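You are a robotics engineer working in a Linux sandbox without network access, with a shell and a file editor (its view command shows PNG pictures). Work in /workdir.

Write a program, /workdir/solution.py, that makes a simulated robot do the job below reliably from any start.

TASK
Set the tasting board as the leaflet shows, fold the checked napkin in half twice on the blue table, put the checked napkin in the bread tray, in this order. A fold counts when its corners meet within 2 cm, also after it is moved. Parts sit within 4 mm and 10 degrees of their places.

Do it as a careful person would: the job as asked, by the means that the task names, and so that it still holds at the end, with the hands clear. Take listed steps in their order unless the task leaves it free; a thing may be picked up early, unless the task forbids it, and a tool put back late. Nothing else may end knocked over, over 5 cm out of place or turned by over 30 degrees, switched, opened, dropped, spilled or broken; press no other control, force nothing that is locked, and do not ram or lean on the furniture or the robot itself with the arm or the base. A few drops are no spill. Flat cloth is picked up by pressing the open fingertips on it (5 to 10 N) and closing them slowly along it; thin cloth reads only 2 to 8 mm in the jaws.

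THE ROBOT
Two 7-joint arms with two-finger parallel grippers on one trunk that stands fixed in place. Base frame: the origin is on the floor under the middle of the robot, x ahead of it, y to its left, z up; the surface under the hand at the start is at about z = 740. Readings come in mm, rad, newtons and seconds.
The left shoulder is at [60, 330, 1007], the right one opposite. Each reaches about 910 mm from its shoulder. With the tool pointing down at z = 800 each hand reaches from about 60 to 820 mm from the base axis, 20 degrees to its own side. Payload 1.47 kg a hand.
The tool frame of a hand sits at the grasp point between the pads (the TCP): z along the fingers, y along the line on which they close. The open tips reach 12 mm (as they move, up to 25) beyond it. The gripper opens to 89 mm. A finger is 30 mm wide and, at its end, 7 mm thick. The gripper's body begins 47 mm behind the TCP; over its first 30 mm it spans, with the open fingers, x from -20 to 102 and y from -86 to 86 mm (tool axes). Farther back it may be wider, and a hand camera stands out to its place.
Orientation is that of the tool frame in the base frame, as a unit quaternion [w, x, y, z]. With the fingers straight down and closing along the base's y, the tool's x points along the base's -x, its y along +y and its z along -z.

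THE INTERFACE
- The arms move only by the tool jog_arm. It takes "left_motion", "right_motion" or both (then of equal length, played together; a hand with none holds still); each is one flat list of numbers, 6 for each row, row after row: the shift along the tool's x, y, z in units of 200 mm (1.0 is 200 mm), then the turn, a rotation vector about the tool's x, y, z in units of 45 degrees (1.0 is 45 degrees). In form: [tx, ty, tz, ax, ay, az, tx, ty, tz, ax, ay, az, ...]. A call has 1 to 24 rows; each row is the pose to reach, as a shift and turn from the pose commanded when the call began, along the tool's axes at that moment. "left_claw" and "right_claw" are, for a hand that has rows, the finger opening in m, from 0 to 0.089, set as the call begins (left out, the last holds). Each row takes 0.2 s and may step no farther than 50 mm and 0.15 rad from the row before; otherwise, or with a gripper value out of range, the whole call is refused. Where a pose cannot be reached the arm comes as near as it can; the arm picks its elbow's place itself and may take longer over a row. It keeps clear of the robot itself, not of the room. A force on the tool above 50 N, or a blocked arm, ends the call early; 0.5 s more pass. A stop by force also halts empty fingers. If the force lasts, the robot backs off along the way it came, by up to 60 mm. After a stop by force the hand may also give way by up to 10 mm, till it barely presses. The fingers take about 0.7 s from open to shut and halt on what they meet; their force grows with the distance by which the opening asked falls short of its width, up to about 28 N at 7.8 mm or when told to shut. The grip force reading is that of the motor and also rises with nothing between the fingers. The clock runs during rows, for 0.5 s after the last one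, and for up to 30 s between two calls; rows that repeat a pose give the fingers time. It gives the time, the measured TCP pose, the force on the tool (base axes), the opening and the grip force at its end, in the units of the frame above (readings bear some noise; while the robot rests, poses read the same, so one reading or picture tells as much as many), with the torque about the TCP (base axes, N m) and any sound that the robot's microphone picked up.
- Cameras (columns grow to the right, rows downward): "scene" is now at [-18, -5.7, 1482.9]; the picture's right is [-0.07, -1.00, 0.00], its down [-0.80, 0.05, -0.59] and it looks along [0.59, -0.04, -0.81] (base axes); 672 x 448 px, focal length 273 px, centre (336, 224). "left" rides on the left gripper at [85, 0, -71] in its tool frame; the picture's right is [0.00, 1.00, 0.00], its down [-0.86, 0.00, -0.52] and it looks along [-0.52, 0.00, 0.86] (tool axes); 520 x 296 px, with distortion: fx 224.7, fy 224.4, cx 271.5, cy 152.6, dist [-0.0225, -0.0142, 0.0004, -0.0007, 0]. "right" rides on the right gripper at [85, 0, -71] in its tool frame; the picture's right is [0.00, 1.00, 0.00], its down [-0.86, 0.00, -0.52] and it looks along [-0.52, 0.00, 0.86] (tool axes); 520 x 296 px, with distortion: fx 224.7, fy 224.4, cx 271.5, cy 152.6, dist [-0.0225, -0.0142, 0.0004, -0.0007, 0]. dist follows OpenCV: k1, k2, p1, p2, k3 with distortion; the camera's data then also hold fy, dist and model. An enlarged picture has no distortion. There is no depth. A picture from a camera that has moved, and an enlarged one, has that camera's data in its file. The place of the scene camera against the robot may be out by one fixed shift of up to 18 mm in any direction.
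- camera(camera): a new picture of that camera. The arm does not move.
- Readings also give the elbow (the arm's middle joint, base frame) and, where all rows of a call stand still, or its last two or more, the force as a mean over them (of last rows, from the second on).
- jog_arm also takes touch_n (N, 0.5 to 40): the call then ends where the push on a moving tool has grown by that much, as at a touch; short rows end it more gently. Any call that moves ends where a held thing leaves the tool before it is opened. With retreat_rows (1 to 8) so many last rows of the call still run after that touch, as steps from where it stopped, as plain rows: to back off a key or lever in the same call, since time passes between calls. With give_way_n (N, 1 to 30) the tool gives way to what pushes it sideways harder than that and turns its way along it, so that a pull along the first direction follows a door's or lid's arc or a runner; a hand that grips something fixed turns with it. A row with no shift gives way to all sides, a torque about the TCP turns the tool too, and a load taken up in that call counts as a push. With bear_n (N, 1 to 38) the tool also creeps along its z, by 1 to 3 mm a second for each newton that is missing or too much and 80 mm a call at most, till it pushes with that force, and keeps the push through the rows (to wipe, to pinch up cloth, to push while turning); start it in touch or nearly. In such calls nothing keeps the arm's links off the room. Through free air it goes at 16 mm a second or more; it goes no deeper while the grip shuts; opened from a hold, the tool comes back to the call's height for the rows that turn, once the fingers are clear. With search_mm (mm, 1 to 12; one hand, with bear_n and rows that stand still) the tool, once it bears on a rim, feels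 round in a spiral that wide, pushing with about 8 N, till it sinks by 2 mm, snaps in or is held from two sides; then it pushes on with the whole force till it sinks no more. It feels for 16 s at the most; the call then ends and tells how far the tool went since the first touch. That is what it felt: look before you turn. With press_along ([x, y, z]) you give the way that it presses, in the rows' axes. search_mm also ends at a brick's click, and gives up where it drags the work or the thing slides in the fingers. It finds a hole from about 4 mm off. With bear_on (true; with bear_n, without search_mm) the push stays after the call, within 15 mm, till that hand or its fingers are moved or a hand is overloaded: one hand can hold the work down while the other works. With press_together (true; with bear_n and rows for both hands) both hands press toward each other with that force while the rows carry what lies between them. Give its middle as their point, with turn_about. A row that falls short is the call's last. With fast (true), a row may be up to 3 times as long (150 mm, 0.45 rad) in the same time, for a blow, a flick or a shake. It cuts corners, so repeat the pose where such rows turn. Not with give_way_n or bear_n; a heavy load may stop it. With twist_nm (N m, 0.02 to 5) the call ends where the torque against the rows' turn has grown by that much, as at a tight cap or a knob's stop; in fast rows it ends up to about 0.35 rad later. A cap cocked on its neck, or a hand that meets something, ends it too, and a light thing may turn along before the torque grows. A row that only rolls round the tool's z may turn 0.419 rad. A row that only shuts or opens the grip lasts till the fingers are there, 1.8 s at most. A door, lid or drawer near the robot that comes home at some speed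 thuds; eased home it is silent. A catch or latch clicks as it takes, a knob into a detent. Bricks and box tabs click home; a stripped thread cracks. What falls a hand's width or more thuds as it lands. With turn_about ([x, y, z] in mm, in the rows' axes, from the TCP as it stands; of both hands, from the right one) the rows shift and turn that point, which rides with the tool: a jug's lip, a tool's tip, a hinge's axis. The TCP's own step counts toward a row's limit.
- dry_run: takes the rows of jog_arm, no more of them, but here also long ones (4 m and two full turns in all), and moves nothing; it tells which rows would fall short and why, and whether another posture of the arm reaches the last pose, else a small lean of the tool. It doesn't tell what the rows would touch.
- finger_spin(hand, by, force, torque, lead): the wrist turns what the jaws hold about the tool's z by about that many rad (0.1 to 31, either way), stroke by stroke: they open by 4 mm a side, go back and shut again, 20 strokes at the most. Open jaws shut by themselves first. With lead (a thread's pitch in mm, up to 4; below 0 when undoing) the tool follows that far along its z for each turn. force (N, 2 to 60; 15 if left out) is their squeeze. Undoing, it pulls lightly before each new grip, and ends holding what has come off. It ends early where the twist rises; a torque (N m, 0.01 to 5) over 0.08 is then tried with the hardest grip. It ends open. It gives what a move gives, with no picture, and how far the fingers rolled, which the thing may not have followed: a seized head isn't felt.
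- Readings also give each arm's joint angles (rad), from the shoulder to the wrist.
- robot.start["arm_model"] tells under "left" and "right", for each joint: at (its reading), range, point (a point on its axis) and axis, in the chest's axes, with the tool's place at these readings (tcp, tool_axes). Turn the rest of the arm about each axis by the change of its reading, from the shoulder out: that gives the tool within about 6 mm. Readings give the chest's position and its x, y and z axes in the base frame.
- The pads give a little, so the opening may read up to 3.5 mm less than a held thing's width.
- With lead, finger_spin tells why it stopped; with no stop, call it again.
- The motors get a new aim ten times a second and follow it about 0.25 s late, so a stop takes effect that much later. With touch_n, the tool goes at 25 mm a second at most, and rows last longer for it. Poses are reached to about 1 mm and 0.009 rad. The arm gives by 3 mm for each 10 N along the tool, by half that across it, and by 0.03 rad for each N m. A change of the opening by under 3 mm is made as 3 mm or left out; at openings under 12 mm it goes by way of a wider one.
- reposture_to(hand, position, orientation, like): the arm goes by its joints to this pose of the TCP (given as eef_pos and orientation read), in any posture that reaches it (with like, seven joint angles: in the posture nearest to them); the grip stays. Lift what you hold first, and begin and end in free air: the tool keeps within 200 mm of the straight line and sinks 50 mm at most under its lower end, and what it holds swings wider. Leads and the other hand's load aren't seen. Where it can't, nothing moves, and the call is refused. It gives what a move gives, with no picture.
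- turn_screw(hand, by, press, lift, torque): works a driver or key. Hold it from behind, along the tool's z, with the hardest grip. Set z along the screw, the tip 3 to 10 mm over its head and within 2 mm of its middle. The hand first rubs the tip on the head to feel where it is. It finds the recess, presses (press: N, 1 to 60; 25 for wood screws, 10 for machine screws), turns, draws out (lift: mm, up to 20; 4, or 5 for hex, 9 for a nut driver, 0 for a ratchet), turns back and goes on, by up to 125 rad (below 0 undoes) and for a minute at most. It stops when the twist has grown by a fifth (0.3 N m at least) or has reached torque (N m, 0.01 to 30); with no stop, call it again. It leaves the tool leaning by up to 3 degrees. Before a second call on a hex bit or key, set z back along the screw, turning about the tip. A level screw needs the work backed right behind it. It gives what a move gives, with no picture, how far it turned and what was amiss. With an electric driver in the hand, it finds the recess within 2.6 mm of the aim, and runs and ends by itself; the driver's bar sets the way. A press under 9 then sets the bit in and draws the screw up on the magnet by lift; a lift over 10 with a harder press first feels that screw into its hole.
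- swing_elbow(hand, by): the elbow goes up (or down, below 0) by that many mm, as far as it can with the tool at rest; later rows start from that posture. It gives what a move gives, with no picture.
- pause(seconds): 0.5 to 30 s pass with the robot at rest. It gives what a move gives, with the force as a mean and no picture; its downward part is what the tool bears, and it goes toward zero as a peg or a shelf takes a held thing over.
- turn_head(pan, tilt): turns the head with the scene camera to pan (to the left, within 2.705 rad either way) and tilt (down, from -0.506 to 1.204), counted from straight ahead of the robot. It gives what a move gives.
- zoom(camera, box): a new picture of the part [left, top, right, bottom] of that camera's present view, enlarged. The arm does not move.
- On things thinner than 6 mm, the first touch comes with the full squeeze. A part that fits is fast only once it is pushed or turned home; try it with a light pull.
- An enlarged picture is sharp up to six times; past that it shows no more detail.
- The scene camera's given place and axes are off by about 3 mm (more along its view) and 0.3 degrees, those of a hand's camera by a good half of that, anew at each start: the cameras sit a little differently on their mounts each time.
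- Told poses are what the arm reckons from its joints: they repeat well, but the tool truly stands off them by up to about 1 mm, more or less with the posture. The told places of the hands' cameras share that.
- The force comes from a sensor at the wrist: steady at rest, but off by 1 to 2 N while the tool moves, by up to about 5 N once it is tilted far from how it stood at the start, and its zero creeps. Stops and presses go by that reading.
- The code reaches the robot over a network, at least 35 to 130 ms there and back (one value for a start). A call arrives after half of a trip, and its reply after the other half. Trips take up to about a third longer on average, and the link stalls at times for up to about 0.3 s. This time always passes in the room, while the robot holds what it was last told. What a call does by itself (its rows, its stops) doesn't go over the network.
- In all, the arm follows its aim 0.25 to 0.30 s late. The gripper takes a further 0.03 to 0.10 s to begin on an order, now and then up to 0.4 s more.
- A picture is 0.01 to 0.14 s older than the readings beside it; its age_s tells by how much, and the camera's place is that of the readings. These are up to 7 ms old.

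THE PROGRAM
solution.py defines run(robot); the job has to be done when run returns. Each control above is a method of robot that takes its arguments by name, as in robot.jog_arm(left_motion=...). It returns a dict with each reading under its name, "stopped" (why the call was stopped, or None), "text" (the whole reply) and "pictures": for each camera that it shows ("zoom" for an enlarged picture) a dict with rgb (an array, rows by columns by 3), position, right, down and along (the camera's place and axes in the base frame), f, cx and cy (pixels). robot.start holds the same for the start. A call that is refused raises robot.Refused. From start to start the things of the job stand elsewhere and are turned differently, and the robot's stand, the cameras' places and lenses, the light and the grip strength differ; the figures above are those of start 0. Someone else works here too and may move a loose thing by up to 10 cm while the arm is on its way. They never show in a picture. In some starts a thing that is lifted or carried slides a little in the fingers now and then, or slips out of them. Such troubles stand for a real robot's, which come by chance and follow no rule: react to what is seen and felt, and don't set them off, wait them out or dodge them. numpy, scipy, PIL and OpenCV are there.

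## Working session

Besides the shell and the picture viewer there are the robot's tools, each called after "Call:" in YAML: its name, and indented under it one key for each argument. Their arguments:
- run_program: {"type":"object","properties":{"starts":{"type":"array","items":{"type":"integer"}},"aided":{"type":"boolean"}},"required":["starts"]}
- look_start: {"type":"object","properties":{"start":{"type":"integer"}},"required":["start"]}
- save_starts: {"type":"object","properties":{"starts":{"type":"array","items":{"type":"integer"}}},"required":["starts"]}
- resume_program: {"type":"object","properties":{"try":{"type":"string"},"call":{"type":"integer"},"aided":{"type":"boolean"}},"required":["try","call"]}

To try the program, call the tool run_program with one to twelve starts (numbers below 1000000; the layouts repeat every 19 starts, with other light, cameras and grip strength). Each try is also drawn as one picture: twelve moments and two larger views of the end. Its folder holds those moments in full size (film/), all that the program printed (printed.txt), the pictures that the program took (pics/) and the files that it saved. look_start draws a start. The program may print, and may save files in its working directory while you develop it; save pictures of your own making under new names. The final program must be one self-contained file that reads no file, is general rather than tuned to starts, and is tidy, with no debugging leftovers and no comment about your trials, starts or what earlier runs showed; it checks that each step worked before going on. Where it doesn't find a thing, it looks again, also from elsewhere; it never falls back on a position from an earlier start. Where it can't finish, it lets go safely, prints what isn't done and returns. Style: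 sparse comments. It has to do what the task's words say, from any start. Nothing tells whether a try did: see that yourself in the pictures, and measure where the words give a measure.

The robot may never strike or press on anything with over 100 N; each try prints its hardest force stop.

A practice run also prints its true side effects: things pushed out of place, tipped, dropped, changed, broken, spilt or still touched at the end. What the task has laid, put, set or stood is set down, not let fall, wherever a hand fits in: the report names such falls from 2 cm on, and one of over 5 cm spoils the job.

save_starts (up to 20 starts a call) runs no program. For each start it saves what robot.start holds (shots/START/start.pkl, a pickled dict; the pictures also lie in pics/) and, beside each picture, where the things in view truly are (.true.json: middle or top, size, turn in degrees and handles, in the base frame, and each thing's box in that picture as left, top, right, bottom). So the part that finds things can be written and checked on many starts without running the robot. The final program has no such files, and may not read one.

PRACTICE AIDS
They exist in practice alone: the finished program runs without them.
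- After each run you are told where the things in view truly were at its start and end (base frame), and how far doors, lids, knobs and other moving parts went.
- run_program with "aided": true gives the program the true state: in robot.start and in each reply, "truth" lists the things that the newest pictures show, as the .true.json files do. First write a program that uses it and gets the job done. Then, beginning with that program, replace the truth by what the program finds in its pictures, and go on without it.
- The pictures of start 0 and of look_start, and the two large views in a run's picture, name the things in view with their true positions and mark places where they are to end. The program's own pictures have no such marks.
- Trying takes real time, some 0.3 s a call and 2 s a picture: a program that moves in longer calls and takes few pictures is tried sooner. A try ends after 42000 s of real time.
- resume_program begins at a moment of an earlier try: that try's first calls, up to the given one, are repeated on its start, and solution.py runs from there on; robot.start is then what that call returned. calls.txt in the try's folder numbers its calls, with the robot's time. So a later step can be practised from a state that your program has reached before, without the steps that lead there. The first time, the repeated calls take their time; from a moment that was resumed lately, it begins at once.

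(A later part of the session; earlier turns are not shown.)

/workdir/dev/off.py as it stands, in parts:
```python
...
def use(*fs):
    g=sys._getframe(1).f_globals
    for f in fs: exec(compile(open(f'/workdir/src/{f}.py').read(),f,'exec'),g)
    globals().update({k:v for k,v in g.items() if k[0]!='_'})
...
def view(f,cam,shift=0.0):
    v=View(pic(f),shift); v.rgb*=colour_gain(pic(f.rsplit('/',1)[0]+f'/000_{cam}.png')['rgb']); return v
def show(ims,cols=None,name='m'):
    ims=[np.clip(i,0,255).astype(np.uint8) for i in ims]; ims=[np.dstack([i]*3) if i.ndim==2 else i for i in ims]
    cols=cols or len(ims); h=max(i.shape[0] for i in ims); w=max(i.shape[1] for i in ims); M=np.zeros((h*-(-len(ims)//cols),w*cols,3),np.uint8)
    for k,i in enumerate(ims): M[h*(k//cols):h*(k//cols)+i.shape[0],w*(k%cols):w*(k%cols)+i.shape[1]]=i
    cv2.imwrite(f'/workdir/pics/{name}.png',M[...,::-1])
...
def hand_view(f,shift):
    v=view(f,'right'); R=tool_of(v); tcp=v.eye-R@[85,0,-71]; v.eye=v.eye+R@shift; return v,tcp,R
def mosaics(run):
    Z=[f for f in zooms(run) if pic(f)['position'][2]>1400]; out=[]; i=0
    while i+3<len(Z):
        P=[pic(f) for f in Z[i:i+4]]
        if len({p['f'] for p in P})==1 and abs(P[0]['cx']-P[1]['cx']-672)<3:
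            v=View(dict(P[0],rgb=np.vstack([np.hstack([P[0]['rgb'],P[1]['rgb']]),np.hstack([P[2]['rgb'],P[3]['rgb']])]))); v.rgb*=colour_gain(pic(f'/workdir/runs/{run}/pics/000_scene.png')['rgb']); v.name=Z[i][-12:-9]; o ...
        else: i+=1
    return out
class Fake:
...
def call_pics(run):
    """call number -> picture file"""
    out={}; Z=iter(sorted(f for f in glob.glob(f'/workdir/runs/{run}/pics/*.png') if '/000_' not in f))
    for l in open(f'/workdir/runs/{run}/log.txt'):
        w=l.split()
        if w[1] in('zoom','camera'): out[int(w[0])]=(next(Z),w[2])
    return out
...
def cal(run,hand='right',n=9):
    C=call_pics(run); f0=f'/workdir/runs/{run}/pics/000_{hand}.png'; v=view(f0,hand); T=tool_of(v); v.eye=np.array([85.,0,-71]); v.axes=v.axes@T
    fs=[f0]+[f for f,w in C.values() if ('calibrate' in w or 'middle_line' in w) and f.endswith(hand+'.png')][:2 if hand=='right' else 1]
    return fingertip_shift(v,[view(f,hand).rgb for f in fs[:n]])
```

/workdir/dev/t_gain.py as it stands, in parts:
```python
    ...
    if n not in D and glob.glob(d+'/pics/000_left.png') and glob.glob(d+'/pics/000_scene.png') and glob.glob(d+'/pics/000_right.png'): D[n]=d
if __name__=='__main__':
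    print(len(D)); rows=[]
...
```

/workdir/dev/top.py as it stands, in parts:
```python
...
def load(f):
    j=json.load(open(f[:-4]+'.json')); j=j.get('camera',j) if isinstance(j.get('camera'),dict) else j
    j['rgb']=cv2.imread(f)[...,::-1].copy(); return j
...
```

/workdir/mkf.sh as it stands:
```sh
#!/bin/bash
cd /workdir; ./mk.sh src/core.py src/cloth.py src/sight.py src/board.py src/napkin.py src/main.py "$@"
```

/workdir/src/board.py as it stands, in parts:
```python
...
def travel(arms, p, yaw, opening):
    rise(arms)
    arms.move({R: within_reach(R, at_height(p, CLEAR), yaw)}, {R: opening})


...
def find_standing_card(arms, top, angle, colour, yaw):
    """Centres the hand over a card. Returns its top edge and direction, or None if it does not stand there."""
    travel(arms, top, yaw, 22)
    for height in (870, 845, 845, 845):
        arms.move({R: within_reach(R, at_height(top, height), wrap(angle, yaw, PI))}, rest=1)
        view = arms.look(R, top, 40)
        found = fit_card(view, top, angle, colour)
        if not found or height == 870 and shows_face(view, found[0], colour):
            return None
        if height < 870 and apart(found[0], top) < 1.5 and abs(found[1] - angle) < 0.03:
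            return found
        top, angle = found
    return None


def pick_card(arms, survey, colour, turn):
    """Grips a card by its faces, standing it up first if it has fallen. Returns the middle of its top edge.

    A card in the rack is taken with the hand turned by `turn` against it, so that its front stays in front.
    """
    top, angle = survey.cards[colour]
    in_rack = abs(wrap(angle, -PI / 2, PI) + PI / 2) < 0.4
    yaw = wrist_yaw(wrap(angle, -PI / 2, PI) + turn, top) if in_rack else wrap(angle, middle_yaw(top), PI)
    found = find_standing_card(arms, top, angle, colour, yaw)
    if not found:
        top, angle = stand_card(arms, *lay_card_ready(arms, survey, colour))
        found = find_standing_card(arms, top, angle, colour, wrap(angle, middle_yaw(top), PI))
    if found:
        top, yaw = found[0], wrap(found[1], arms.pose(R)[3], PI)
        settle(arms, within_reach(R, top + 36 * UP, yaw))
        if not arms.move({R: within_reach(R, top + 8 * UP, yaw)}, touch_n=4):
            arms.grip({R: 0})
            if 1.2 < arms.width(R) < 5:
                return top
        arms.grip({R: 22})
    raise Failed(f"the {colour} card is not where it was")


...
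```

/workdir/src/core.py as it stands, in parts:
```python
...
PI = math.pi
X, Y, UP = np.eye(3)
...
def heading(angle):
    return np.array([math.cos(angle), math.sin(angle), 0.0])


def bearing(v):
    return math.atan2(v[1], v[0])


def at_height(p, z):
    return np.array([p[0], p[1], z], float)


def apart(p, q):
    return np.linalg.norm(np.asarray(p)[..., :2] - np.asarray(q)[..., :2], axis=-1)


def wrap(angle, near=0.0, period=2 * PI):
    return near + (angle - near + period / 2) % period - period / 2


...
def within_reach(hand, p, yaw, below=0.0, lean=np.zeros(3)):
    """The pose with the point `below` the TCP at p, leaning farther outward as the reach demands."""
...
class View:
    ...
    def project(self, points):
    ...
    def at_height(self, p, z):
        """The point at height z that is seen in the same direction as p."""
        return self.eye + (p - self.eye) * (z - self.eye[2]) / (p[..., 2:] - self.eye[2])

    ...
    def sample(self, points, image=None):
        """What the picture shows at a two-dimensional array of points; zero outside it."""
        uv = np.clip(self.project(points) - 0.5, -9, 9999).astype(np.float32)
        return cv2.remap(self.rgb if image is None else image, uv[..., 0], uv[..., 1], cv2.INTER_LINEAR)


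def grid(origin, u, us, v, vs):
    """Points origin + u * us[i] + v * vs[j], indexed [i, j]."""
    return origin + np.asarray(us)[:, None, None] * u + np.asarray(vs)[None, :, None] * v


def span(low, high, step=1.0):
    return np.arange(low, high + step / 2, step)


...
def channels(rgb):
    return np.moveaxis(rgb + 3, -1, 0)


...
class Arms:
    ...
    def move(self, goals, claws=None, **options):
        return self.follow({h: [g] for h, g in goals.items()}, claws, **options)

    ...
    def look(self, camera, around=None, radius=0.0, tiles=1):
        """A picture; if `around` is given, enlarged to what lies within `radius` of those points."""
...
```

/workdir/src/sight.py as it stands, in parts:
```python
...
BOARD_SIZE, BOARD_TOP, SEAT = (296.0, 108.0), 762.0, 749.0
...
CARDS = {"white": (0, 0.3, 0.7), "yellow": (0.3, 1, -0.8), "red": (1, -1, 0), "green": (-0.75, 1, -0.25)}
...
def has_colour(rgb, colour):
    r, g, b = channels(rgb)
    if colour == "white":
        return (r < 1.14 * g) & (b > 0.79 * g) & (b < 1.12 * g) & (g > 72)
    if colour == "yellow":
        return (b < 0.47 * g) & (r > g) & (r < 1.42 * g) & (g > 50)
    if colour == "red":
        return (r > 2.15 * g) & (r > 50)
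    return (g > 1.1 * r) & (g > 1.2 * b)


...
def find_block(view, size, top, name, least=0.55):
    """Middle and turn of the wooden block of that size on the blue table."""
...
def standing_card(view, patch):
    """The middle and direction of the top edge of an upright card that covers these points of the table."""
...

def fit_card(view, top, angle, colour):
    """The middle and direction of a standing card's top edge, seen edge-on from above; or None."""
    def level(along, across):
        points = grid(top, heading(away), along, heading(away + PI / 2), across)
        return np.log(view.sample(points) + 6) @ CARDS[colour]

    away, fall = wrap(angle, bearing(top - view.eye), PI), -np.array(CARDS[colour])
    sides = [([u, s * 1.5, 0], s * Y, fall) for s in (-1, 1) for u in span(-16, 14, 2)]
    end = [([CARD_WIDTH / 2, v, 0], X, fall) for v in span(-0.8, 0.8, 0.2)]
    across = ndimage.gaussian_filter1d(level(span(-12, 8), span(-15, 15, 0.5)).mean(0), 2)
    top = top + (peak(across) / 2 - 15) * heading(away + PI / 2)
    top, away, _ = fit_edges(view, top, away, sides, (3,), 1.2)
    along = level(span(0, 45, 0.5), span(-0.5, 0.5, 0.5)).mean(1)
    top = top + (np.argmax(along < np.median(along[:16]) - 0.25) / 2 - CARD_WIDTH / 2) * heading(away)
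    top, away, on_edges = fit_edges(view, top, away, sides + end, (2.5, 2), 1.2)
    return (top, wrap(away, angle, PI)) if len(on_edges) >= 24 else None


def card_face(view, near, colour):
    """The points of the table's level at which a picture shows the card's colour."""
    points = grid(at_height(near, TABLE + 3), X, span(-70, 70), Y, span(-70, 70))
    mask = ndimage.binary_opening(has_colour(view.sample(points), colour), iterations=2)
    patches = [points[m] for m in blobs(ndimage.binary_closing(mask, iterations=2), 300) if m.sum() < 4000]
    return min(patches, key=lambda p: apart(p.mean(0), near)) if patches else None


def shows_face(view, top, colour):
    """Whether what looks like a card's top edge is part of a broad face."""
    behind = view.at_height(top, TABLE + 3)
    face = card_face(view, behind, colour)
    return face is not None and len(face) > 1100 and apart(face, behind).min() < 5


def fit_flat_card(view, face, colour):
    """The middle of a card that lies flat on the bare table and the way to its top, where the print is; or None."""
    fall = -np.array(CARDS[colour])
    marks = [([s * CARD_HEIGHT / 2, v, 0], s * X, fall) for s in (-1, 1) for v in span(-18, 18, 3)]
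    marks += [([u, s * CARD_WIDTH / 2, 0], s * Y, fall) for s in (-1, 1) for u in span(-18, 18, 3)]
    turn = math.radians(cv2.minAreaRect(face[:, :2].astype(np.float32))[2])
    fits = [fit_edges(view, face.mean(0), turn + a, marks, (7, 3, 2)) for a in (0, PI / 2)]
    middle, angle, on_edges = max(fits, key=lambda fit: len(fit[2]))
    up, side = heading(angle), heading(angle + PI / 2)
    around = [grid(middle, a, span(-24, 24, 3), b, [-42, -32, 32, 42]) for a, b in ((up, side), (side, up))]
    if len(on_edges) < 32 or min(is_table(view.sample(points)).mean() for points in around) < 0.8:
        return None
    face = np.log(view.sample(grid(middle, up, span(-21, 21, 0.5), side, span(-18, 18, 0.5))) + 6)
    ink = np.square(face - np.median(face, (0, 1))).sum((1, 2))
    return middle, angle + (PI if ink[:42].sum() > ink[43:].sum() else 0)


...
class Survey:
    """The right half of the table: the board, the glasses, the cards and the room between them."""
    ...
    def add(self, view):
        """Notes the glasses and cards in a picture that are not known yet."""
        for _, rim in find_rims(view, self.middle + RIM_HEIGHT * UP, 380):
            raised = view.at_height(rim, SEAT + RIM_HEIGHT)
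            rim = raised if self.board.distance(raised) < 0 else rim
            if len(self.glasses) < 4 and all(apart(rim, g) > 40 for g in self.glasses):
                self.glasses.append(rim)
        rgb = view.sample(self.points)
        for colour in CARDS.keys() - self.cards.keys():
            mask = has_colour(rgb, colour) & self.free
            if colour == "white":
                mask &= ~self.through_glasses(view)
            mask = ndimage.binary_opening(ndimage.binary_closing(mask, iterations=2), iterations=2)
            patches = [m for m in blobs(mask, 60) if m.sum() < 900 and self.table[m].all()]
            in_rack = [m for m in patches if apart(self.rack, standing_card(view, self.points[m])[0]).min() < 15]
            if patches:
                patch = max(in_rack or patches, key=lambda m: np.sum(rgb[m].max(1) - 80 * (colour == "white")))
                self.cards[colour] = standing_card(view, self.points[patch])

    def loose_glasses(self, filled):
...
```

View /workdir/pics/m.png

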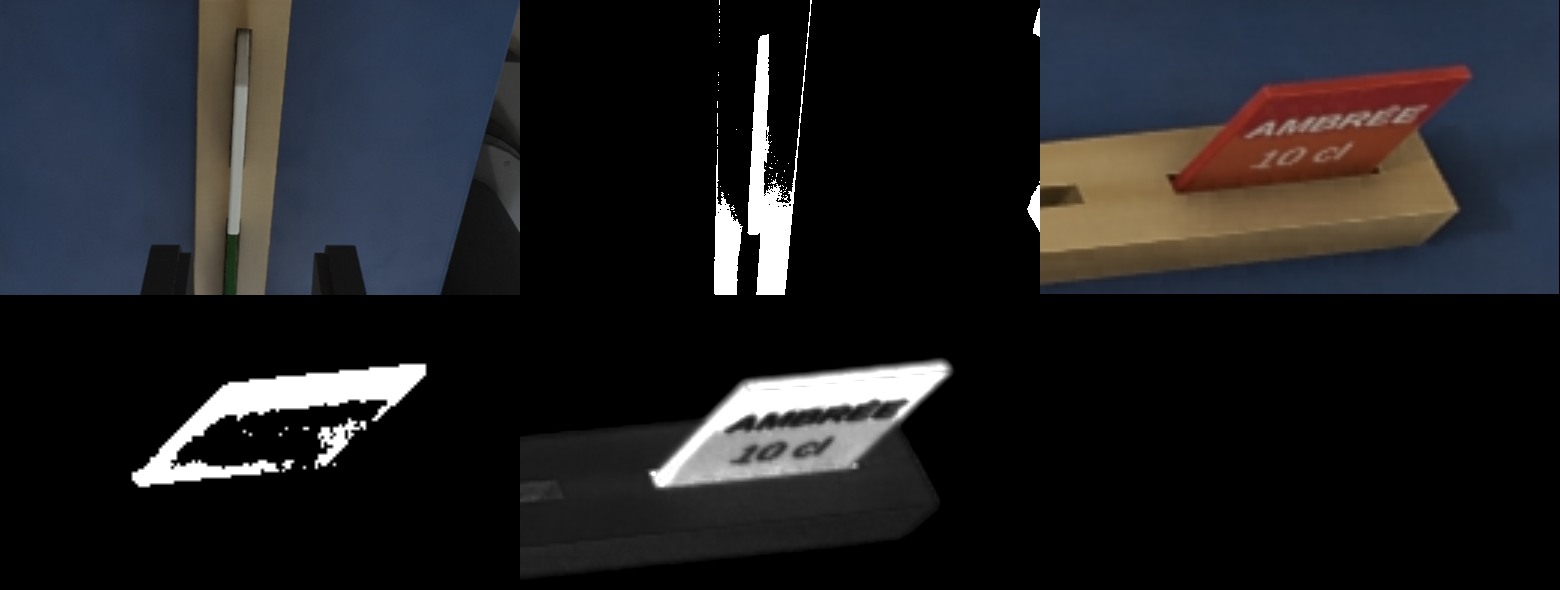

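```bash
cd /workdir; cat > /tmp/a.py <<'E'
import sys; sys.path.insert(0,'/workdir/dev')
from off import *
use('core','cloth','sight','board')
run='125_start146'; C=call_pics(run); print(cal(run))
ks=[k for k,(f,w) in C.items() if ('find_standing' in w or 'look_at_card' in w) and k>170]; print([(k,C[k][1][5:12]) for k in ks])
ims=[cv2.resize(view(C[k][0],'right').rgb,(390,222)) for k in ks[:7]]
b=None
for v in mosaics(run)[-1:]:
    S=Survey(Fake(v),b); b=S.board; print(v.name,{c:(p[:2].round().tolist(),round(a,1)) for c,(p,a) in S.cards.items()},S.rack[[0,-1],:2].round().tolist())
    uv=v.project(np.array([420,-310,760.])).astype(int); ims.append(v.rgb[uv[1]-111:uv[1]+111,uv[0]-195:uv[0]+195])
show(ims,4)
E
python3 /tmp/a.py; awk 'NR>=140 && NR<=200' runs/125_start146/log.txt | grep -v "zoom\|settle\|travel" | cut -c1-120
```

```text
(array([-0.81297931, -1.44606199,  3.38006701]), np.float64(0.6896551724137931))
[(189, 'find_st'), (193, 'look_at'), (197, 'look_at'), (217, 'find_st'), (221, 'look_at'), (225, 'look_at'), (245, 'find_st'), (249, 'look_at'), (253, 'look_at'), (273, 'find_st'), (277, 'look_at'), (281, 'look_at')]
298 {'white': ([423.0, -327.0], 1.9), 'red': ([417.0, -390.0], 1.6), 'yellow': ([416.0, -189.0], 1.6), 'green': ([418.0, -256.0], 1.6)} [[414.0, -426.0], [414.0, -156.0]]
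140 jog_ar place_glass<set_board | r [703.6, -467.4, 856.8] F[-0.2, -0.2, -1.1] w52.3
141 camera look<place_glass<set_board
146 jog_ar press_down<seat_glass<place_glass<set_board | r [703.9, -464.4, 829.5] F[-0.3, -0.8, 0.1] w52.3 STOP stopped 
147 jog_ar press_down<seat_glass<place_glass<set_board | r [704.0, -464.2, 829.5] F[-0.9, -1.7, 3.0] w52.3
148 jog_ar grip<release_glass<place_glass<set_board | r [704.0, -464.2, 829.5] F[-0.1, -0.1, 0.0] w65.5
149 jog_ar release_glass<place_glass<set_board | r [703.3, -463.8, 889.4] F[-0.2, 0.1, -0.2] w75.6
151 jog_ar park<__init__<survey<set_board | r [261.4, -601.5, 959.5] F[-0.2, 0.0, -0.1] w75.6
152 repost park<__init__<survey<set_board
159 jog_ar find_standing_card<pick_card<place_card<set_board | r [412.3, -305.8, 870.4] F[0.0, -0.2, 0.2] w21.6
161 jog_ar find_standing_card<pick_card<place_card<set_board | r [419.8, -306.1, 845.0] F[-0.2, -0.1, 0.0] w21.6
167 jog_ar pick_card<place_card<set_board | r [419.8, -308.4, 802.5] F[0.0, -0.1, 0.0] w21.6
168 jog_ar grip<pick_card<place_card<set_board | r [419.8, -308.4, 802.5] F[-0.2, -0.2, -0.2] w2.9
169 jog_ar place_card<set_board | r [419.9, -308.3, 820.5] F[-0.4, -0.2, -0.1] w2.9
170 jog_ar carry_along<place_card<set_board | r [440.0, -309.6, 833.9] F[0.0, -0.5, 0.1] w0.0 STOP stopped in row 5 (rig
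171 jog_ar make_safe<set_board | l [260.5, 600.0, 960.5] F[-0.1, -0.3, -0.7] w88.8
172 jog_ar grip<make_safe<set_board | r [440.1, -309.7, 834.0] F[-0.2, -0.1, -0.2] w24.0
173 jog_ar make_safe<set_board | r [439.8, -309.0, 915.6] F[-0.1, 0.1, 0.3] w24.0
174 jog_ar park<__init__<survey<set_board | r [268.6, -588.7, 957.8] F[-0.1, -0.1, -0.1] w24.0
175 jog_ar park<__init__<survey<set_board | r [259.6, -600.2, 960.5] F[-0.9, 0.4, -0.3] w24.0
182 jog_ar look_at_slot<place_card<set_board | r [759.9, -467.4, 845.8] F[-0.3, 0.1, 0.3] w20.9
183 jog_ar grip<look_at_slot<place_card<set_board | r [759.6, -467.1, 845.6] F[-0.2, -0.2, -0.1] w20.9
188 jog_ar find_standing_card<pick_card<place_card<set_board | r [772.8, -468.8, 870.6] F[-0.3, -0.3, 0.2] w20.9
192 jog_ar look_at_card<lay_card_ready<pick_card<place_card | r [733.0, -468.8, 880.3] F[-0.2, -0.1, 0.0] w54.0
196 jog_ar look_at_card<lay_card_ready<pick_card<place_card | r [779.6, -453.0, 879.6] F[-0.3, 0.6, -0.1] w54.0
198 jog_ar make_safe<set_board | l [260.5, 600.0, 960.5] F[-0.4, -0.2, -0.2] w88.8
199 jog_ar make_safe<set_board | r [780.1, -453.2, 913.6] F[0.3, -0.3, -1.5] w54.0
200 jog_ar park<__init__<survey<set_board | r [779.0, -452.1, 915.8] F[0.3, -0.4, 0.7] w54.0
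```

View /workdir/pics/m.png

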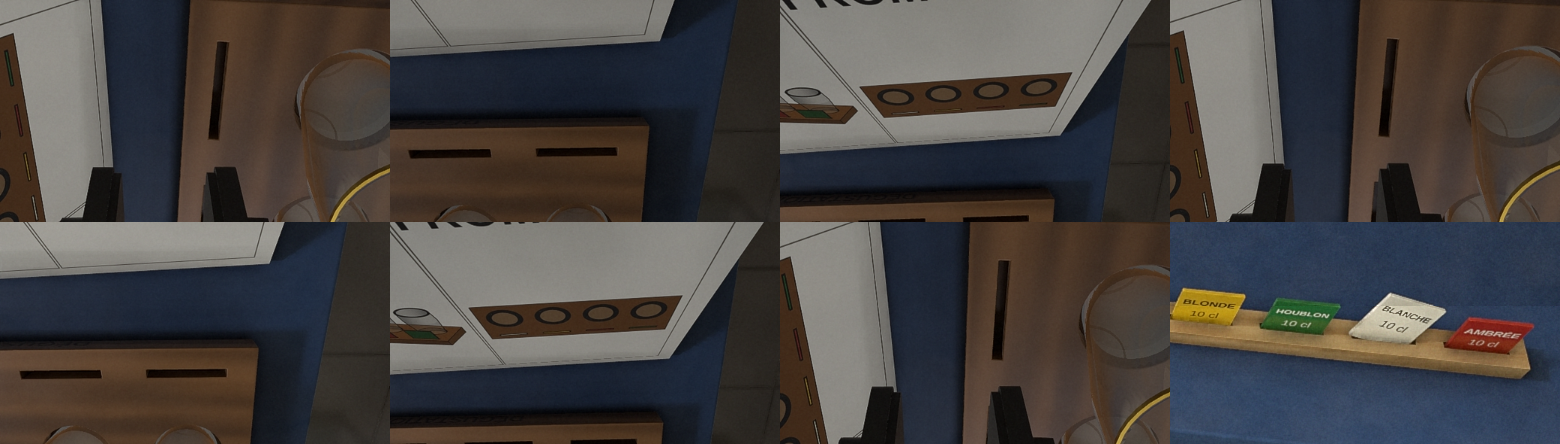

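```bash
cd /workdir; cat > dev/t_stand.py <<'E'
import sys,os; sys.path.insert(0,'/workdir/dev')
from off import *
use('core','cloth','sight','board')
from multiprocessing import Pool
def one(run):
    C=call_pics(run); sh=cal(run)[0]; out=[]
    for k,(f,w) in C.items():
        if 'find_standing' not in w and 'look_at_slot' not in w: continue
        v,tcp,T=hand_view(f,sh); top=tcp+T[:,2]*(tcp[2]-(795 if 'find_st' in w else 799))/-T[2,2]; top[:2]=tcp[:2]
        for c in CARDS:
            r=fit_card(v,top,bearing(-T[:,0]),c)
            if not r or apart(r[0],top)>20: continue
            rgb=v.sample(grid(r[0],heading(r[1]),span(-12,12),heading(r[1]+PI/2),[-8,0,8])); col=np.median(rgb[:,1],0)
            lv=(np.log(rgb+6)@CARDS[c]).mean(0)
            out.append((run,k,c,w[5:12],col,lv[1]-max(lv[0],lv[2]),has_colour(rgb[:,1],c).mean(),f))
    return out
def all_runs(ps=('103','106','112','114','121','122','125')): return [os.path.basename(d) for p in ps for d in sorted(glob.glob(f'/workdir/runs/{p}_*')) if os.path.exists(d+'/log.txt')]
if __name__=='__main__':
    res=sum(Pool(2).map(one,all_runs()),[])
    import pickle; pickle.dump(res,open('/tmp/stand.pkl','wb'))
    for c in CARDS:
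        R_=[r for r in res if r[2]==c]; A=np.array([r[4] for r in R_])+3; rg,bg=A[:,0]/A[:,1],A[:,2]/A[:,1]
        real={'white':(rg<1.3)&(rg>.85)&(bg>.7),'yellow':(rg>1)&(rg<1.6)&(bg<.7),'red':rg>1.7,'green':(rg<.92)&(bg<1)}[c]
        con=np.array([r[5] for r in R_]); hc=np.array([r[6] for r in R_]); P=lambda x:np.percentile(x,[0,2,50,98,100]).round(2).tolist() if len(x) else None
        print(c,real.sum(),'r/g',P(rg[real].astype(float)),'b/g',P(bg[real].astype(float)),'g',P(A[real,1].round()),'contrast',P(con[real]),'has',(hc[real]<.5).sum(),'| other',(~real).sum(),P(con[~real]),(hc[~real]>.5).sum())
E
python3 dev/t_stand.py
```

```text
white 232 r/g [0.97, 0.98, 1.02, 1.27, 1.29] b/g [0.7, 0.7, 0.92, 0.95, 0.97] g [36.0, 86.0, 151.0, 201.28, 223.0] contrast [-0.12, 0.09, 0.54, 1.13, 1.17] has 37 | other 90 [-0.36, -0.05, 0.15, 0.35, 0.53] 0
yellow 213 r/g [1.0, 1.11, 1.22, 1.39, 1.53] b/g [0.21, 0.23, 0.3, 0.7, 0.7] g [49.0, 58.48, 120.0, 167.76, 188.0] contrast [-0.05, -0.02, 0.77, 1.66, 1.84] has 45 | other 72 [-0.04, -0.0, 0.15, 0.91, 0.95] 0
red 166 r/g [1.7, 1.81, 2.73, 3.03, 3.11] b/g [0.54, 0.65, 0.8, 0.95, 0.98] g [10.0, 13.3, 43.0, 60.0, 64.0] contrast [0.07, 0.11, 0.7, 0.92, 1.24] has 16 | other 52 [-0.22, -0.06, 0.02, 0.43, 0.49] 0
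green 152 r/g [0.49, 0.5, 0.53, 0.67, 0.68] b/g [0.5, 0.51, 0.57, 0.7, 0.74] g [59.0, 62.02, 83.5, 108.98, 116.0] contrast [0.39, 0.42, 0.61, 0.77, 0.78] has 0 | other 40 [0.05, 0.05, 0.3, 0.34, 0.34] 0
```

```bash
cd /workdir && cat > /tmp/a.py <<'E'
import sys,pickle; sys.path.insert(0,'/workdir/dev')
from t_stand import *
res=pickle.load(open('/tmp/stand.pkl','rb')); by={}
for r in res: by.setdefault(r[:2],[]).append(r)
P=lambda x:np.percentile(np.array(x,float),[0,2,50,98,100]).round(2).tolist()
for c in CARDS:
    R_=[r for r in res if r[2]==c and r[6]>.5]; A=np.array([r[4] for r in R_])+3
    print(c,len(R_),'r/g',P(A[:,0]/A[:,1]),'b/g',P(A[:,2]/A[:,1]),'g',P(A[:,1]),'con',P([r[5] for r in R_]))
miss=[v for k,v in by.items() if max(r[6] for r in v)<=.5]; print(len(by),len(miss))
miss.sort(key=lambda v:-max(r[5] for r in v))
low=sorted([r for r in res if r[6]>.5],key=lambda r:r[5])[:5]
for v in miss[:10]: r=max(v,key=lambda r:r[5]); print(r[:4],r[4].round(),round(r[5],2))
for r in low: print(r[:4],r[4].round(),round(r[5],2))
show([cv2.resize(view(f,'right').rgb,(312,178)) for f in [v[0][7] for v in miss[:10]]+[r[7] for r in low]],5)
E
python3 /tmp/a.py
```

```text
white 195 r/g [0.97, 0.98, 1.01, 1.04, 1.05] b/g [0.89, 0.89, 0.93, 0.95, 0.97] g [102.52, 121.4, 155.2, 204.76, 222.64] con [0.34, 0.39, 0.58, 1.14, 1.17]
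yellow 168 r/g [1.15, 1.17, 1.22, 1.28, 1.31] b/g [0.21, 0.22, 0.28, 0.44, 0.46] g [78.63, 85.56, 124.1, 171.73, 187.9] con [0.61, 0.62, 0.82, 1.76, 1.84]
red 150 r/g [2.2, 2.23, 2.75, 3.04, 3.11] b/g [0.7, 0.71, 0.79, 0.91, 0.93] g [27.12, 30.59, 42.47, 58.48, 60.64] con [0.48, 0.51, 0.71, 0.93, 1.24]
green 152 r/g [0.49, 0.5, 0.53, 0.67, 0.68] b/g [0.5, 0.51, 0.57, 0.7, 0.74] g [59.1, 62.42, 83.65, 109.46, 116.3] con [0.39, 0.42, 0.61, 0.77, 0.78]
699 34
('125_start142', 179, 'yellow', 'find_st') [139. 116.  54.] 0.67
('125_start139', 270, 'yellow', 'find_st') [147. 128.  59.] 0.63
('121_start136', 187, 'yellow', 'find_st') [139. 118.  56.] 0.61
('121_start136', 227, 'red', 'find_st') [120.  56.  52.] 0.58
('122_start127', 183, 'yellow', 'find_st') [164. 138.  64.] 0.58
('125_start143', 238, 'red', 'find_st') [124.  57.  54.] 0.56
('114_start123', 252, 'red', 'find_st') [93. 43. 41.] 0.55
('122_start126', 246, 'red', 'find_st') [108.  48.  45.] 0.53
('106_start107', 237, 'red', 'find_st') [118.  55.  51.] 0.52
('112_start117', 222, 'red', 'find_st') [114.  55.  50.] 0.52
('122_start126', 161, 'white', 'find_st') [153. 149. 134.] 0.34
('114_start123', 164, 'white', 'find_st') [115. 116. 109.] 0.37
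('114_start123', 135, 'white', 'find_st') [123. 125. 117.] 0.37
('122_start127', 139, 'white', 'find_st') [165. 162. 152.] 0.39
('121_start136', 271, 'green', 'find_st') [54. 81. 59.] 0.39
```

View /workdir/pics/m.png

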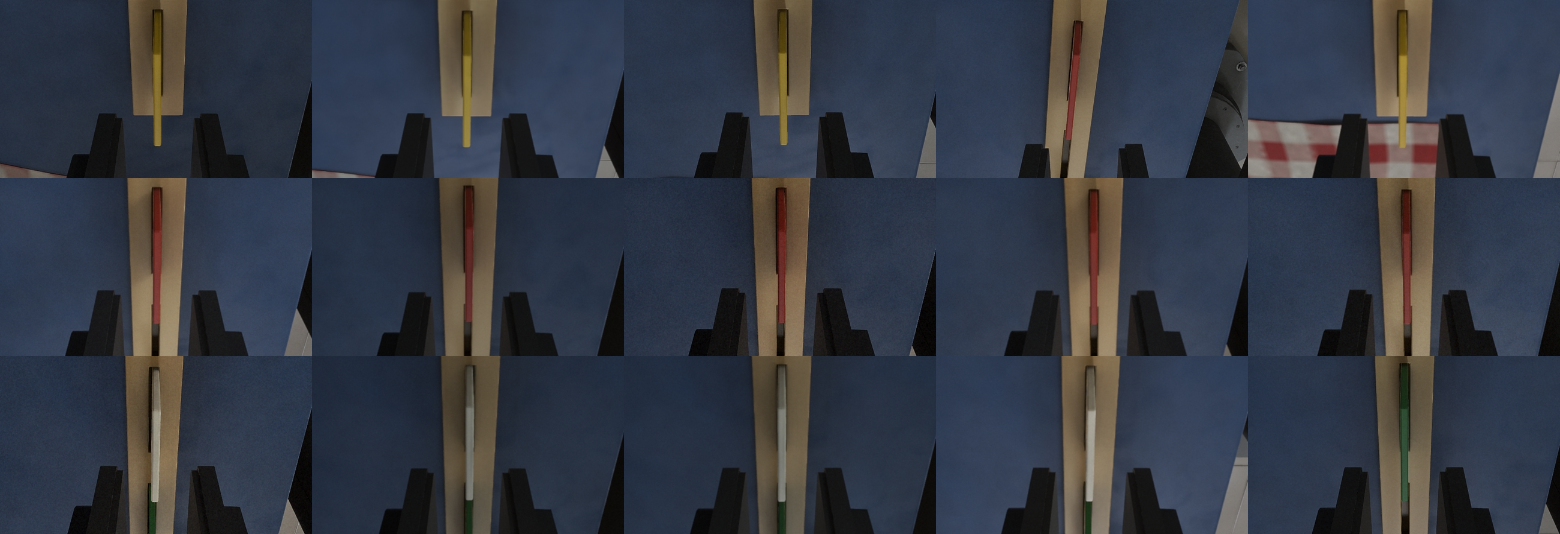

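```bash
cd /workdir && cat > /tmp/a.py <<'E'
import sys,pickle; sys.path.insert(0,'/workdir/dev')
from t_stand import *
res=pickle.load(open('/tmp/stand.pkl','rb')); by={}
for r in res: by.setdefault(r[:2],[]).append(r)
SH={"white":(150,150,138),"yellow":(150,123,42),"red":(115,45,37),"green":(47,84,49),"table":(40,52,72),"rack":(140,112,72),"board":(90,57,36)}
def near(rgb): return min(SH,key=lambda n:np.ptp(np.log((rgb+3)/SH[n])))
for v in by.values():
    ok=[r for r in v if near(r[4])==r[2] and r[5]>.2]
    if len(ok)!=1 or ok[0][4].max()<60: print(v[0][:2],v[0][3],[(r[2][0],r[4].astype(int).tolist(),round(float(r[5]),2),near(r[4])) for r in v])
print(sum(r[6]>.5 and near(r[4])!=r[2] for r in res))
E
python3 /tmp/a.py | cut -c1-200
```

```text
('103_start102', 157) look_at [('w', [34, 42, 59], -0.01, 'table')]
('103_start105', 232) find_st [('w', [150, 129, 106], 0.66, 'white'), ('y', [114, 87, 60], 0.01, 'rack'), ('r', [111, 36, 27], 0.79, 'red')]
('103_start105', 272) find_st [('w', [120, 133, 88], 0.26, 'white'), ('y', [129, 134, 91], 0.07, 'white'), ('g', [42, 85, 45], 0.61, 'green')]
('103_start106', 160) look_at [('w', [29, 39, 56], -0.01, 'table')]
('103_start108', 314) look_at [('w', [28, 55, 31], 0.02, 'green'), ('g', [28, 56, 31], 0.69, 'green')]
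('112_start116', 298) look_at [('r', [48, 33, 20], -0.01, 'board'), ('g', [28, 56, 29], 0.71, 'green')]
('112_start119', 167) look_at [('w', [35, 45, 62], 0.01, 'table')]
('114_start119', 201) look_at [('w', [36, 45, 61], 0.05, 'table')]
('114_start119', 271) look_at [('w', [37, 46, 63], 0.05, 'table')]
('114_start120', 295) look_at [('w', [32, 57, 34], 0.14, 'green'), ('g', [33, 59, 34], 0.63, 'green')]
('121_start126', 175) look_at [('w', [104, 70, 40], 0.1, 'board'), ('r', [21, 11, 4], 0.1, 'board')]
('121_start126', 302) look_at [('w', [95, 64, 36], 0.13, 'board'), ('r', [16, 7, 3], 0.12, 'board')]
('121_start126', 383) look_at [('w', [101, 68, 39], 0.08, 'board'), ('r', [20, 10, 4], 0.09, 'board')]
('121_start126', 510) look_at [('w', [99, 67, 37], 0.11, 'board'), ('r', [17, 8, 5], 0.07, 'board')]
('121_start132', 298) find_st [('w', [131, 137, 94], 0.27, 'white'), ('y', [148, 152, 115], 0.07, 'white'), ('g', [42, 83, 45], 0.52, 'green')]
('121_start134', 213) look_at [('w', [105, 83, 67], 0.41, 'rack')]
('121_start136', 187) find_st [('w', [100, 87, 68], 0.08, 'rack'), ('y', [138, 118, 55], 0.61, 'rack'), ('r', [137, 117, 53], 0.07, 'board')]
('121_start136', 229) find_st [('r', [115, 58, 56], 0.5, 'board')]
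('122_start125', 164) look_at [('w', [29, 36, 51], -0.01, 'table')]
('122_start126', 155) look_at [('w', [96, 64, 36], 0.1, 'board'), ('r', [18, 9, 4], 0.09, 'board')]
('122_start127', 183) find_st [('w', [126, 106, 82], 0.15, 'rack'), ('y', [163, 137, 63], 0.58, 'board')]
('122_start127', 225) find_st [('r', [122, 61, 59], 0.5, 'board')]
('122_start134', 182) look_at [('w', [43, 53, 72], 0.02, 'table')]
('125_start134', 251) look_at [('y', [94, 63, 27], 0.36, 'yellow'), ('r', [120, 47, 39], 0.58, 'red')]
('125_start134', 294) look_at [('y', [55, 45, 16], 0.21, 'yellow'), ('r', [38, 27, 14], -0.06, 'board'), ('g', [40, 73, 41], 0.45, 'green')]
('125_start138', 154) look_at [('w', [34, 41, 57], -0.02, 'table')]
('125_start138', 183) look_at [('w', [35, 44, 60], 0.01, 'table')]
('125_start139', 270) find_st [('w', [113, 99, 77], 0.15, 'white'), ('y', [146, 127, 59], 0.63, 'rack')]
('125_start141', 244) look_at [('y', [92, 59, 24], 0.43, 'yellow'), ('r', [113, 47, 42], 0.54, 'red')]
('125_start142', 179) find_st [('w', [86, 72, 54], -0.12, 'rack'), ('y', [138, 116, 53], 0.67, 'board')]
('125_start142', 269) look_at [('y', [100, 78, 19], 0.6, 'yellow'), ('r', [81, 24, 16], 0.7, 'red')]
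('125_start142', 311) look_at [('y', [54, 53, 25], 0.26, 'rack'), ('r', [34, 28, 18], -0.03, 'rack'), ('g', [33, 56, 35], 0.4, 'green')]
('125_start146', 184) look_at [('w', [32, 42, 61], 0.15, 'table')]
('125_start146', 212) look_at [('w', [31, 41, 60], 0.17, 'table')]
('125_start146', 240) look_at [('w', [30, 42, 60], 0.12, 'table')]
('125_start146', 268) look_at [('w', [33, 43, 63], 0.16, 'table')]
0
```

```bash
cd /workdir && python3 - <<'E'
p='src/board.py'; s=open(p).read()
s=s.replace("if not found or height == 870 and shows_face(view, found[0], colour):","if not found:")
open(p,'w').write(s)
p='src/sight.py'; s=open(p).read()
a=s.index('def shows_face'); b=s.index('def fit_flat_card'); s=s[:a]+s[b:]
s=s.replace('''def fit_card(''','''def stands_out(view, top, angle, colour):
    """Whether a narrow stripe of the card's colour, which sheen may have paled, runs through `top`."""
    rgb = np.median(view.sample(grid(top, heading(angle), span(-12, 12), heading(angle + PI / 2), [0, -8, 8])), 0)
    level, shades = np.log(rgb + 6) @ CARDS[colour], np.array([rgb[0], 2 * rgb[0] - rgb[0].min()])
    return level[0] > level[1:].max() + 0.2 and has_colour(shades, colour).any()


def fit_card(''')
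s=s.replace("    return (top, wrap(away, angle, PI)) if len(on_edges) >= 24 else None","    return (top, wrap(away, angle, PI)) if len(on_edges) >= 24 and stands_out(view, top, away, colour) else None")
open(p,'w').write(s)
E
cat > dev/t_cards.py <<'E'
import sys,os,re; sys.path.insert(0,'/workdir/dev')
from off import *
use('core','cloth','sight','board')
from multiprocessing import Pool
import pickle
find_rims=lambda *a:[]
def one(run):
    M=mosaics(run); out=[]
    try:
        b=Survey(Fake(M[1])).board
        for i in (1,len(M)-4,len(M)-2):
            S=Survey(Fake(M[i]),b); out.append((run,i,S.cards,S.rack))
    except Exception as e: print(run,repr(e))
    return out
def all_runs(ps=('103','106','112','114','121','122','125')): return [os.path.basename(d) for p in ps for d in sorted(glob.glob(f'/workdir/runs/{p}_*')) if os.path.exists(d+'/log.txt')]
if __name__=='__main__':
    runs=list({r.split('start')[1]:r for r in all_runs()}.values())
    res=sum(Pool(2).map(one,runs),[]); pickle.dump(res,open('/tmp/cards.pkl','wb'))
    U={'yellow':99,'green':33,'white':-33,'red':-99}; E={c:[] for c in U}
    for n,(run,i,cards,rack) in enumerate(res):
        for c in (U if res[n-1][0]==run and res[n-2][0]!=run else ('red','green') if res[n-2][0]==run else ()):
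            if c not in cards: print('miss',run,i,c); continue
            p,a=cards[c]; e=[p[0]-rack[:,0].mean(),p[1]-cards['green'][0][1]+33-U[c],wrap(a-PI/2,0,PI)]
            if abs(e[0])>6 or abs(e[1])>7 or abs(e[2])>.25: print(run,i,c,np.round(e,1))
            else: E[c].append(e)
    for c in U: print(c,len(E[c]),np.mean(E[c],0).round(2),np.std(E[c],0).round(2))
    print('rack',np.percentile([abs(wrap(bearing(r[3][-1]-r[3][0])-PI/2,0,PI)) for r in res],[50,95,100]).round(3))
E
time python3 dev/t_cards.py
```

```text
106_start101 6 white [ 104.6 -136.8    1.3]
103_start106 7 white [278.2 140.    0.3]
miss 114_start112 7 white
114_start119 7 yellow [83.6  8.4 -1. ]
miss 114_start119 7 white
114_start123 10 yellow [ 3.576e+02 -1.897e+02  2.000e-01]
114_start123 10 green [16.9  0.  -0.1]
miss 114_start123 10 white
114_start123 10 red [357.4  89.6  -0.4]
114_start123 12 red [357.4  86.1  -0.4]
114_start123 12 green [18.8  0.  -0.1]
122_start125 7 white [277.2 139.6   0.3]
122_start126 7 white [ 339.1 -141.3   -0.6]
122_start126 9 red [ 7.  -8.3  1.3]
miss 121_start136 5 red
121_start136 7 red [ 2.8 -8.7 -0.2]
125_start138 7 white [73.3 46.7 -1. ]
125_start139 8 yellow [ 191.4 -288.6   -0.9]
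125_start139 8 white [ 106.4 -142.4    1.2]
125_start139 8 red [  6.5 -18.9  -0.7]
125_start139 10 red [  6.1 -19.7  -0.8]
miss 125_start145 7 white
125_start146 6 white [ 9.4 -4.6  0.3]
yellow 44 [2.47 0.62 0.04] [0.72 0.57 0.02]
green 92 [1.96 0.   0.06] [1.31 0.   0.02]
white 36 [ 3.6  -0.71  0.08] [0.5  0.59 0.02]
red 87 [ 1.94 -0.63  0.07] [1.27 0.93 0.03]
rack [0.009 0.023 0.054]
real	3m4.388s
user	5m40.842s
sys	0m11.295s
```

```bash
cd /workdir && cat > /tmp/a.py <<'E'
import sys,pickle; sys.path.insert(0,'/workdir/dev')
from t_cards import *
res=pickle.load(open('/tmp/cards.pkl','rb'))
def f(r):
    run,i,cards,rack=r; v=mosaics(run)[i]
    try: c,a=find_block(v,BOARD_SIZE,BOARD_TOP,'b',.4)
    except Failed: return None
    rr,g,b=channels(v.sample(grid(c,heading(a),span(-170,170,2),heading(a+PI/2),span(-75,75,2))))
    q=np.where(rr>50,rr/g,0); q=ndimage.grey_opening(ndimage.grey_closing(q,3),4); nap=(b/g>.8)&(q>2)
    board=np.sort(q[~ndimage.binary_dilation(nap,iterations=5)])[-60]
    top=np.array([rack[:,0].mean(),cards['green'][0][1]-132,795.])
    rr,g,b=channels(v.sample(grid(top,Y,span(-16,16,2),UP,span(-26,-6,1))))
    return run,round(float(board),2),round(float(np.percentile(rr/g,40)),2)
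out=[o for o in Pool(2).map(f,res[1::3]) if o]
print(sorted(o[1] for o in out)[-12:]); print(sorted((o[2],o[0]) for o in out)[:8])
E
python3 /tmp/a.py
```

```text
[1.54, 1.55, 1.55, 1.56, 1.56, 1.56, 1.56, 1.56, 1.58, 1.58, 1.58, 1.85]
[(1.25, '114_start123'), (1.6, '125_start145'), (1.61, '122_start125'), (1.63, '114_start124'), (1.66, '112_start116'), (1.67, '121_start136'), (1.68, '125_start144'), (1.71, '106_start109')]
```

```bash
cd /workdir && python3 - <<'E'
p='src/board.py'; s=open(p).read()
a=s.index('    travel(arms, top, yaw, 22)\n    for height in'); b=s.index('def pick_card')
s=s[:a]+'''    def view_from(height):
        arms.move({R: within_reach(R, at_height(top, height), wrap(angle, yaw, PI))}, rest=1)
        return arms.look(R, top, 40)

    travel(arms, top, yaw, 22)
    view = view_from(870)
    found, face = fit_card(view, top, angle, colour), card_face(view, top, colour)
    if not found and face is not None and not fit_flat_card(view, face, colour):
        top, angle = standing_card(view, face)
        found = fit_card(view_from(870), top, angle, colour)
    for _ in range(3):
        if not found:
            break
        top, angle = found
        found = fit_card(view_from(845), top, angle, colour)
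        if found and apart(found[0], top) < 1.5 and abs(found[1] - angle) < 0.03:
            return found
    return None


'''+s[b:]
open(p,'w').write(s)
p='src/sight.py'; s=open(p).read()
s=s.replace("(r > 2.15 * g) & (r > 50)","(r > 1.8 * g) & (r > 50)")
s=s.replace('''                self.cards[colour] = standing_card(view, self.points[patch])
''','''                top, angle = standing_card(view, self.points[patch])
                self.cards[colour] = top, bearing(self.rack[-1] - self.rack[0]) if in_rack else angle
''')
open(p,'w').write(s)
E
cat > /tmp/a.py <<'E'
import sys; sys.path.insert(0,'/workdir/dev')
from t_cards import *
for run,i in (('122_start126',9),('121_start136',5),('121_start136',7),('125_start139',8),('125_start139',10)):
    M=mosaics(run); S=Survey(Fake(M[i]),Survey(Fake(M[1])).board); print(run,(S.cards['red'][0]-S.cards['green'][0]).round(),S.cards['red'][1])
run='125_start139'; C=call_pics(run); v,tcp,T=hand_view(C[311][0],cal(run)[0]); top=at_height(tcp,795)
print(standing_card(v,card_face(v,top,'red')))
E
python3 /tmp/a.py; python3 dev/t_stand.py | cut -c1-12,100-
```

```text
122_start126 [   7. -140.    0.] 1.565077821570204
121_start136 [   0. -134.    0.] 1.5756293868078175
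121_start136 [   0. -134.    0.] 1.567018705814747
125_start139 [   1. -135.    0.] 1.5712641213200549
125_start139 [   2. -135.    0.] 1.5716643898152098
(array([ 314.56583628, -529.0094022 ,  795.        ]), 1.6208109732995069)
white 195 r/55.0, 205.0, 223.0] contrast [0.34, 0.39, 0.58, 1.14, 1.17] has 0 | other 0 None 0
yellow 175 r.0, 171.12, 188.0] contrast [0.21, 0.61, 0.81, 1.74, 1.84] has 7 | other 0 None 0
red 161 r/g .0, 64.0] contrast [0.4, 0.5, 0.7, 0.93, 1.24] has 0 | other 0 None 0
green 152 r/108.98, 116.0] contrast [0.39, 0.42, 0.61, 0.77, 0.78] has 0 | other 0 None 0
```

```bash
cd /workdir && for r in 125_start144 122_start125 125_start147 122_start128 125_start140; do echo $r; grep "carry<" runs/$r/log.txt | grep "jog" | grep -v "park" | tail -5 | head -3 | cut -c1-120; done; grep "put_in_tray\|look<carry" runs/125_start144/log.txt | head -2 | cut -c1-80;  grep "put_in_tray\|look<carry" runs/125_start147/log.txt | head -2| cut -c1-80
cat > /tmp/a.py <<'E'
import sys; sys.path.insert(0,'/workdir/dev')
from off import *
use('core','cloth','sight','board')
ims=[]
for run in ('125_start144','125_start147','125_start140'):
    C=call_pics(run); ks=sorted(C); 
    z=[k for k in ks if 'outline' in C[k][1]]; h=[k for k in ks if 'pinch_fold' in C[k][1]]; m=[k for k in ks if C[k][1].startswith('look<carry')]
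    ims+=[cv2.resize(view(C[z[-2]][0],'scene').rgb,(390,260)),cv2.resize(view(C[h[-1]][0],'left').rgb,(390,222))]
    v=view(C[m[-1]][0],'scene'); uv=v.project(np.array([480,130 if '144' in run else 280,750.])).astype(int); ims.append(cv2.resize(v.rgb[uv[1]-52:uv[1]+52,uv[0]-78:uv[0]+78],(390,260),interpolation=cv2.INTER_CUBIC))
    ims.append(cv2.resize(view(C[z[-1]][0],'scene').rgb,(390,260)))
show(ims,4)
E
python3 /tmp/a.py
```

```text
125_start144
365 jog_ar carry<put_in_tray | l [538.9, 169.1, 819.3] F[-0.1, -0.4, 0.1] w2.8
366 jog_ar carry<put_in_tray | l [549.4, 325.4, 817.2] F[-0.1, 0.0, -0.3] w2.8
367 jog_ar carry<put_in_tray | l [458.3, 376.7, 783.8] F[0.2, -0.1, 0.8] w2.8
122_start125
481 jog_ar carry<put_in_tray | l [539.3, 174.6, 817.7] F[-1.0, 0.4, -0.4] w9.9
482 jog_ar carry<put_in_tray | l [541.7, 332.7, 817.1] F[-0.5, 0.2, -0.2] w10.3
483 jog_ar carry<put_in_tray | l [451.9, 382.8, 783.1] F[-0.8, 0.6, -0.1] w10.8
125_start147
382 jog_ar carry<put_in_tray | l [551.0, 313.0, 796.6] F[-0.5, -0.2, 0.4] w2.7
384 jog_ar carry<put_in_tray | l [554.7, 462.1, 817.1] F[-0.5, 0.1, 0.3] w2.7
385 jog_ar carry<put_in_tray | l [497.5, 585.7, 785.5] F[-0.3, 0.0, 0.6] w2.7
122_start128
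361 jog_ar carry<put_in_tray | l [548.3, 315.8, 797.7] F[0.1, 0.0, -0.1] w2.9
363 jog_ar carry<put_in_tray | l [550.3, 465.2, 817.6] F[-0.1, -0.1, 0.0] w2.9
364 jog_ar carry<put_in_tray | l [492.6, 587.4, 784.4] F[0.4, 0.1, 1.8] w3.1
125_start140
360 jog_ar carry<put_in_tray | l [494.2, 379.1, 817.2] F[-0.2, 0.2, 0.1] w3.3
361 jog_ar carry<put_in_tray | l [467.0, 516.0, 785.4] F[0.0, 0.3, 0.3] w3.3
362 jog_ar carry<put_in_tray | l [463.4, 520.5, 782.2] F[-0.1, 0.1, 0.4] w3.3
340 jog_ar park<look<carry<put_in_tray | l [259.7, 600.2, 960.1] F[-0.2, -0.1, -
341 repost park<look<carry<put_in_tray
358 jog_ar park<look<carry<put_in_tray | l [259.8, 600.0, 960.1] F[0.0, -0.1, 0.
359 repost park<look<carry<put_in_tray
```

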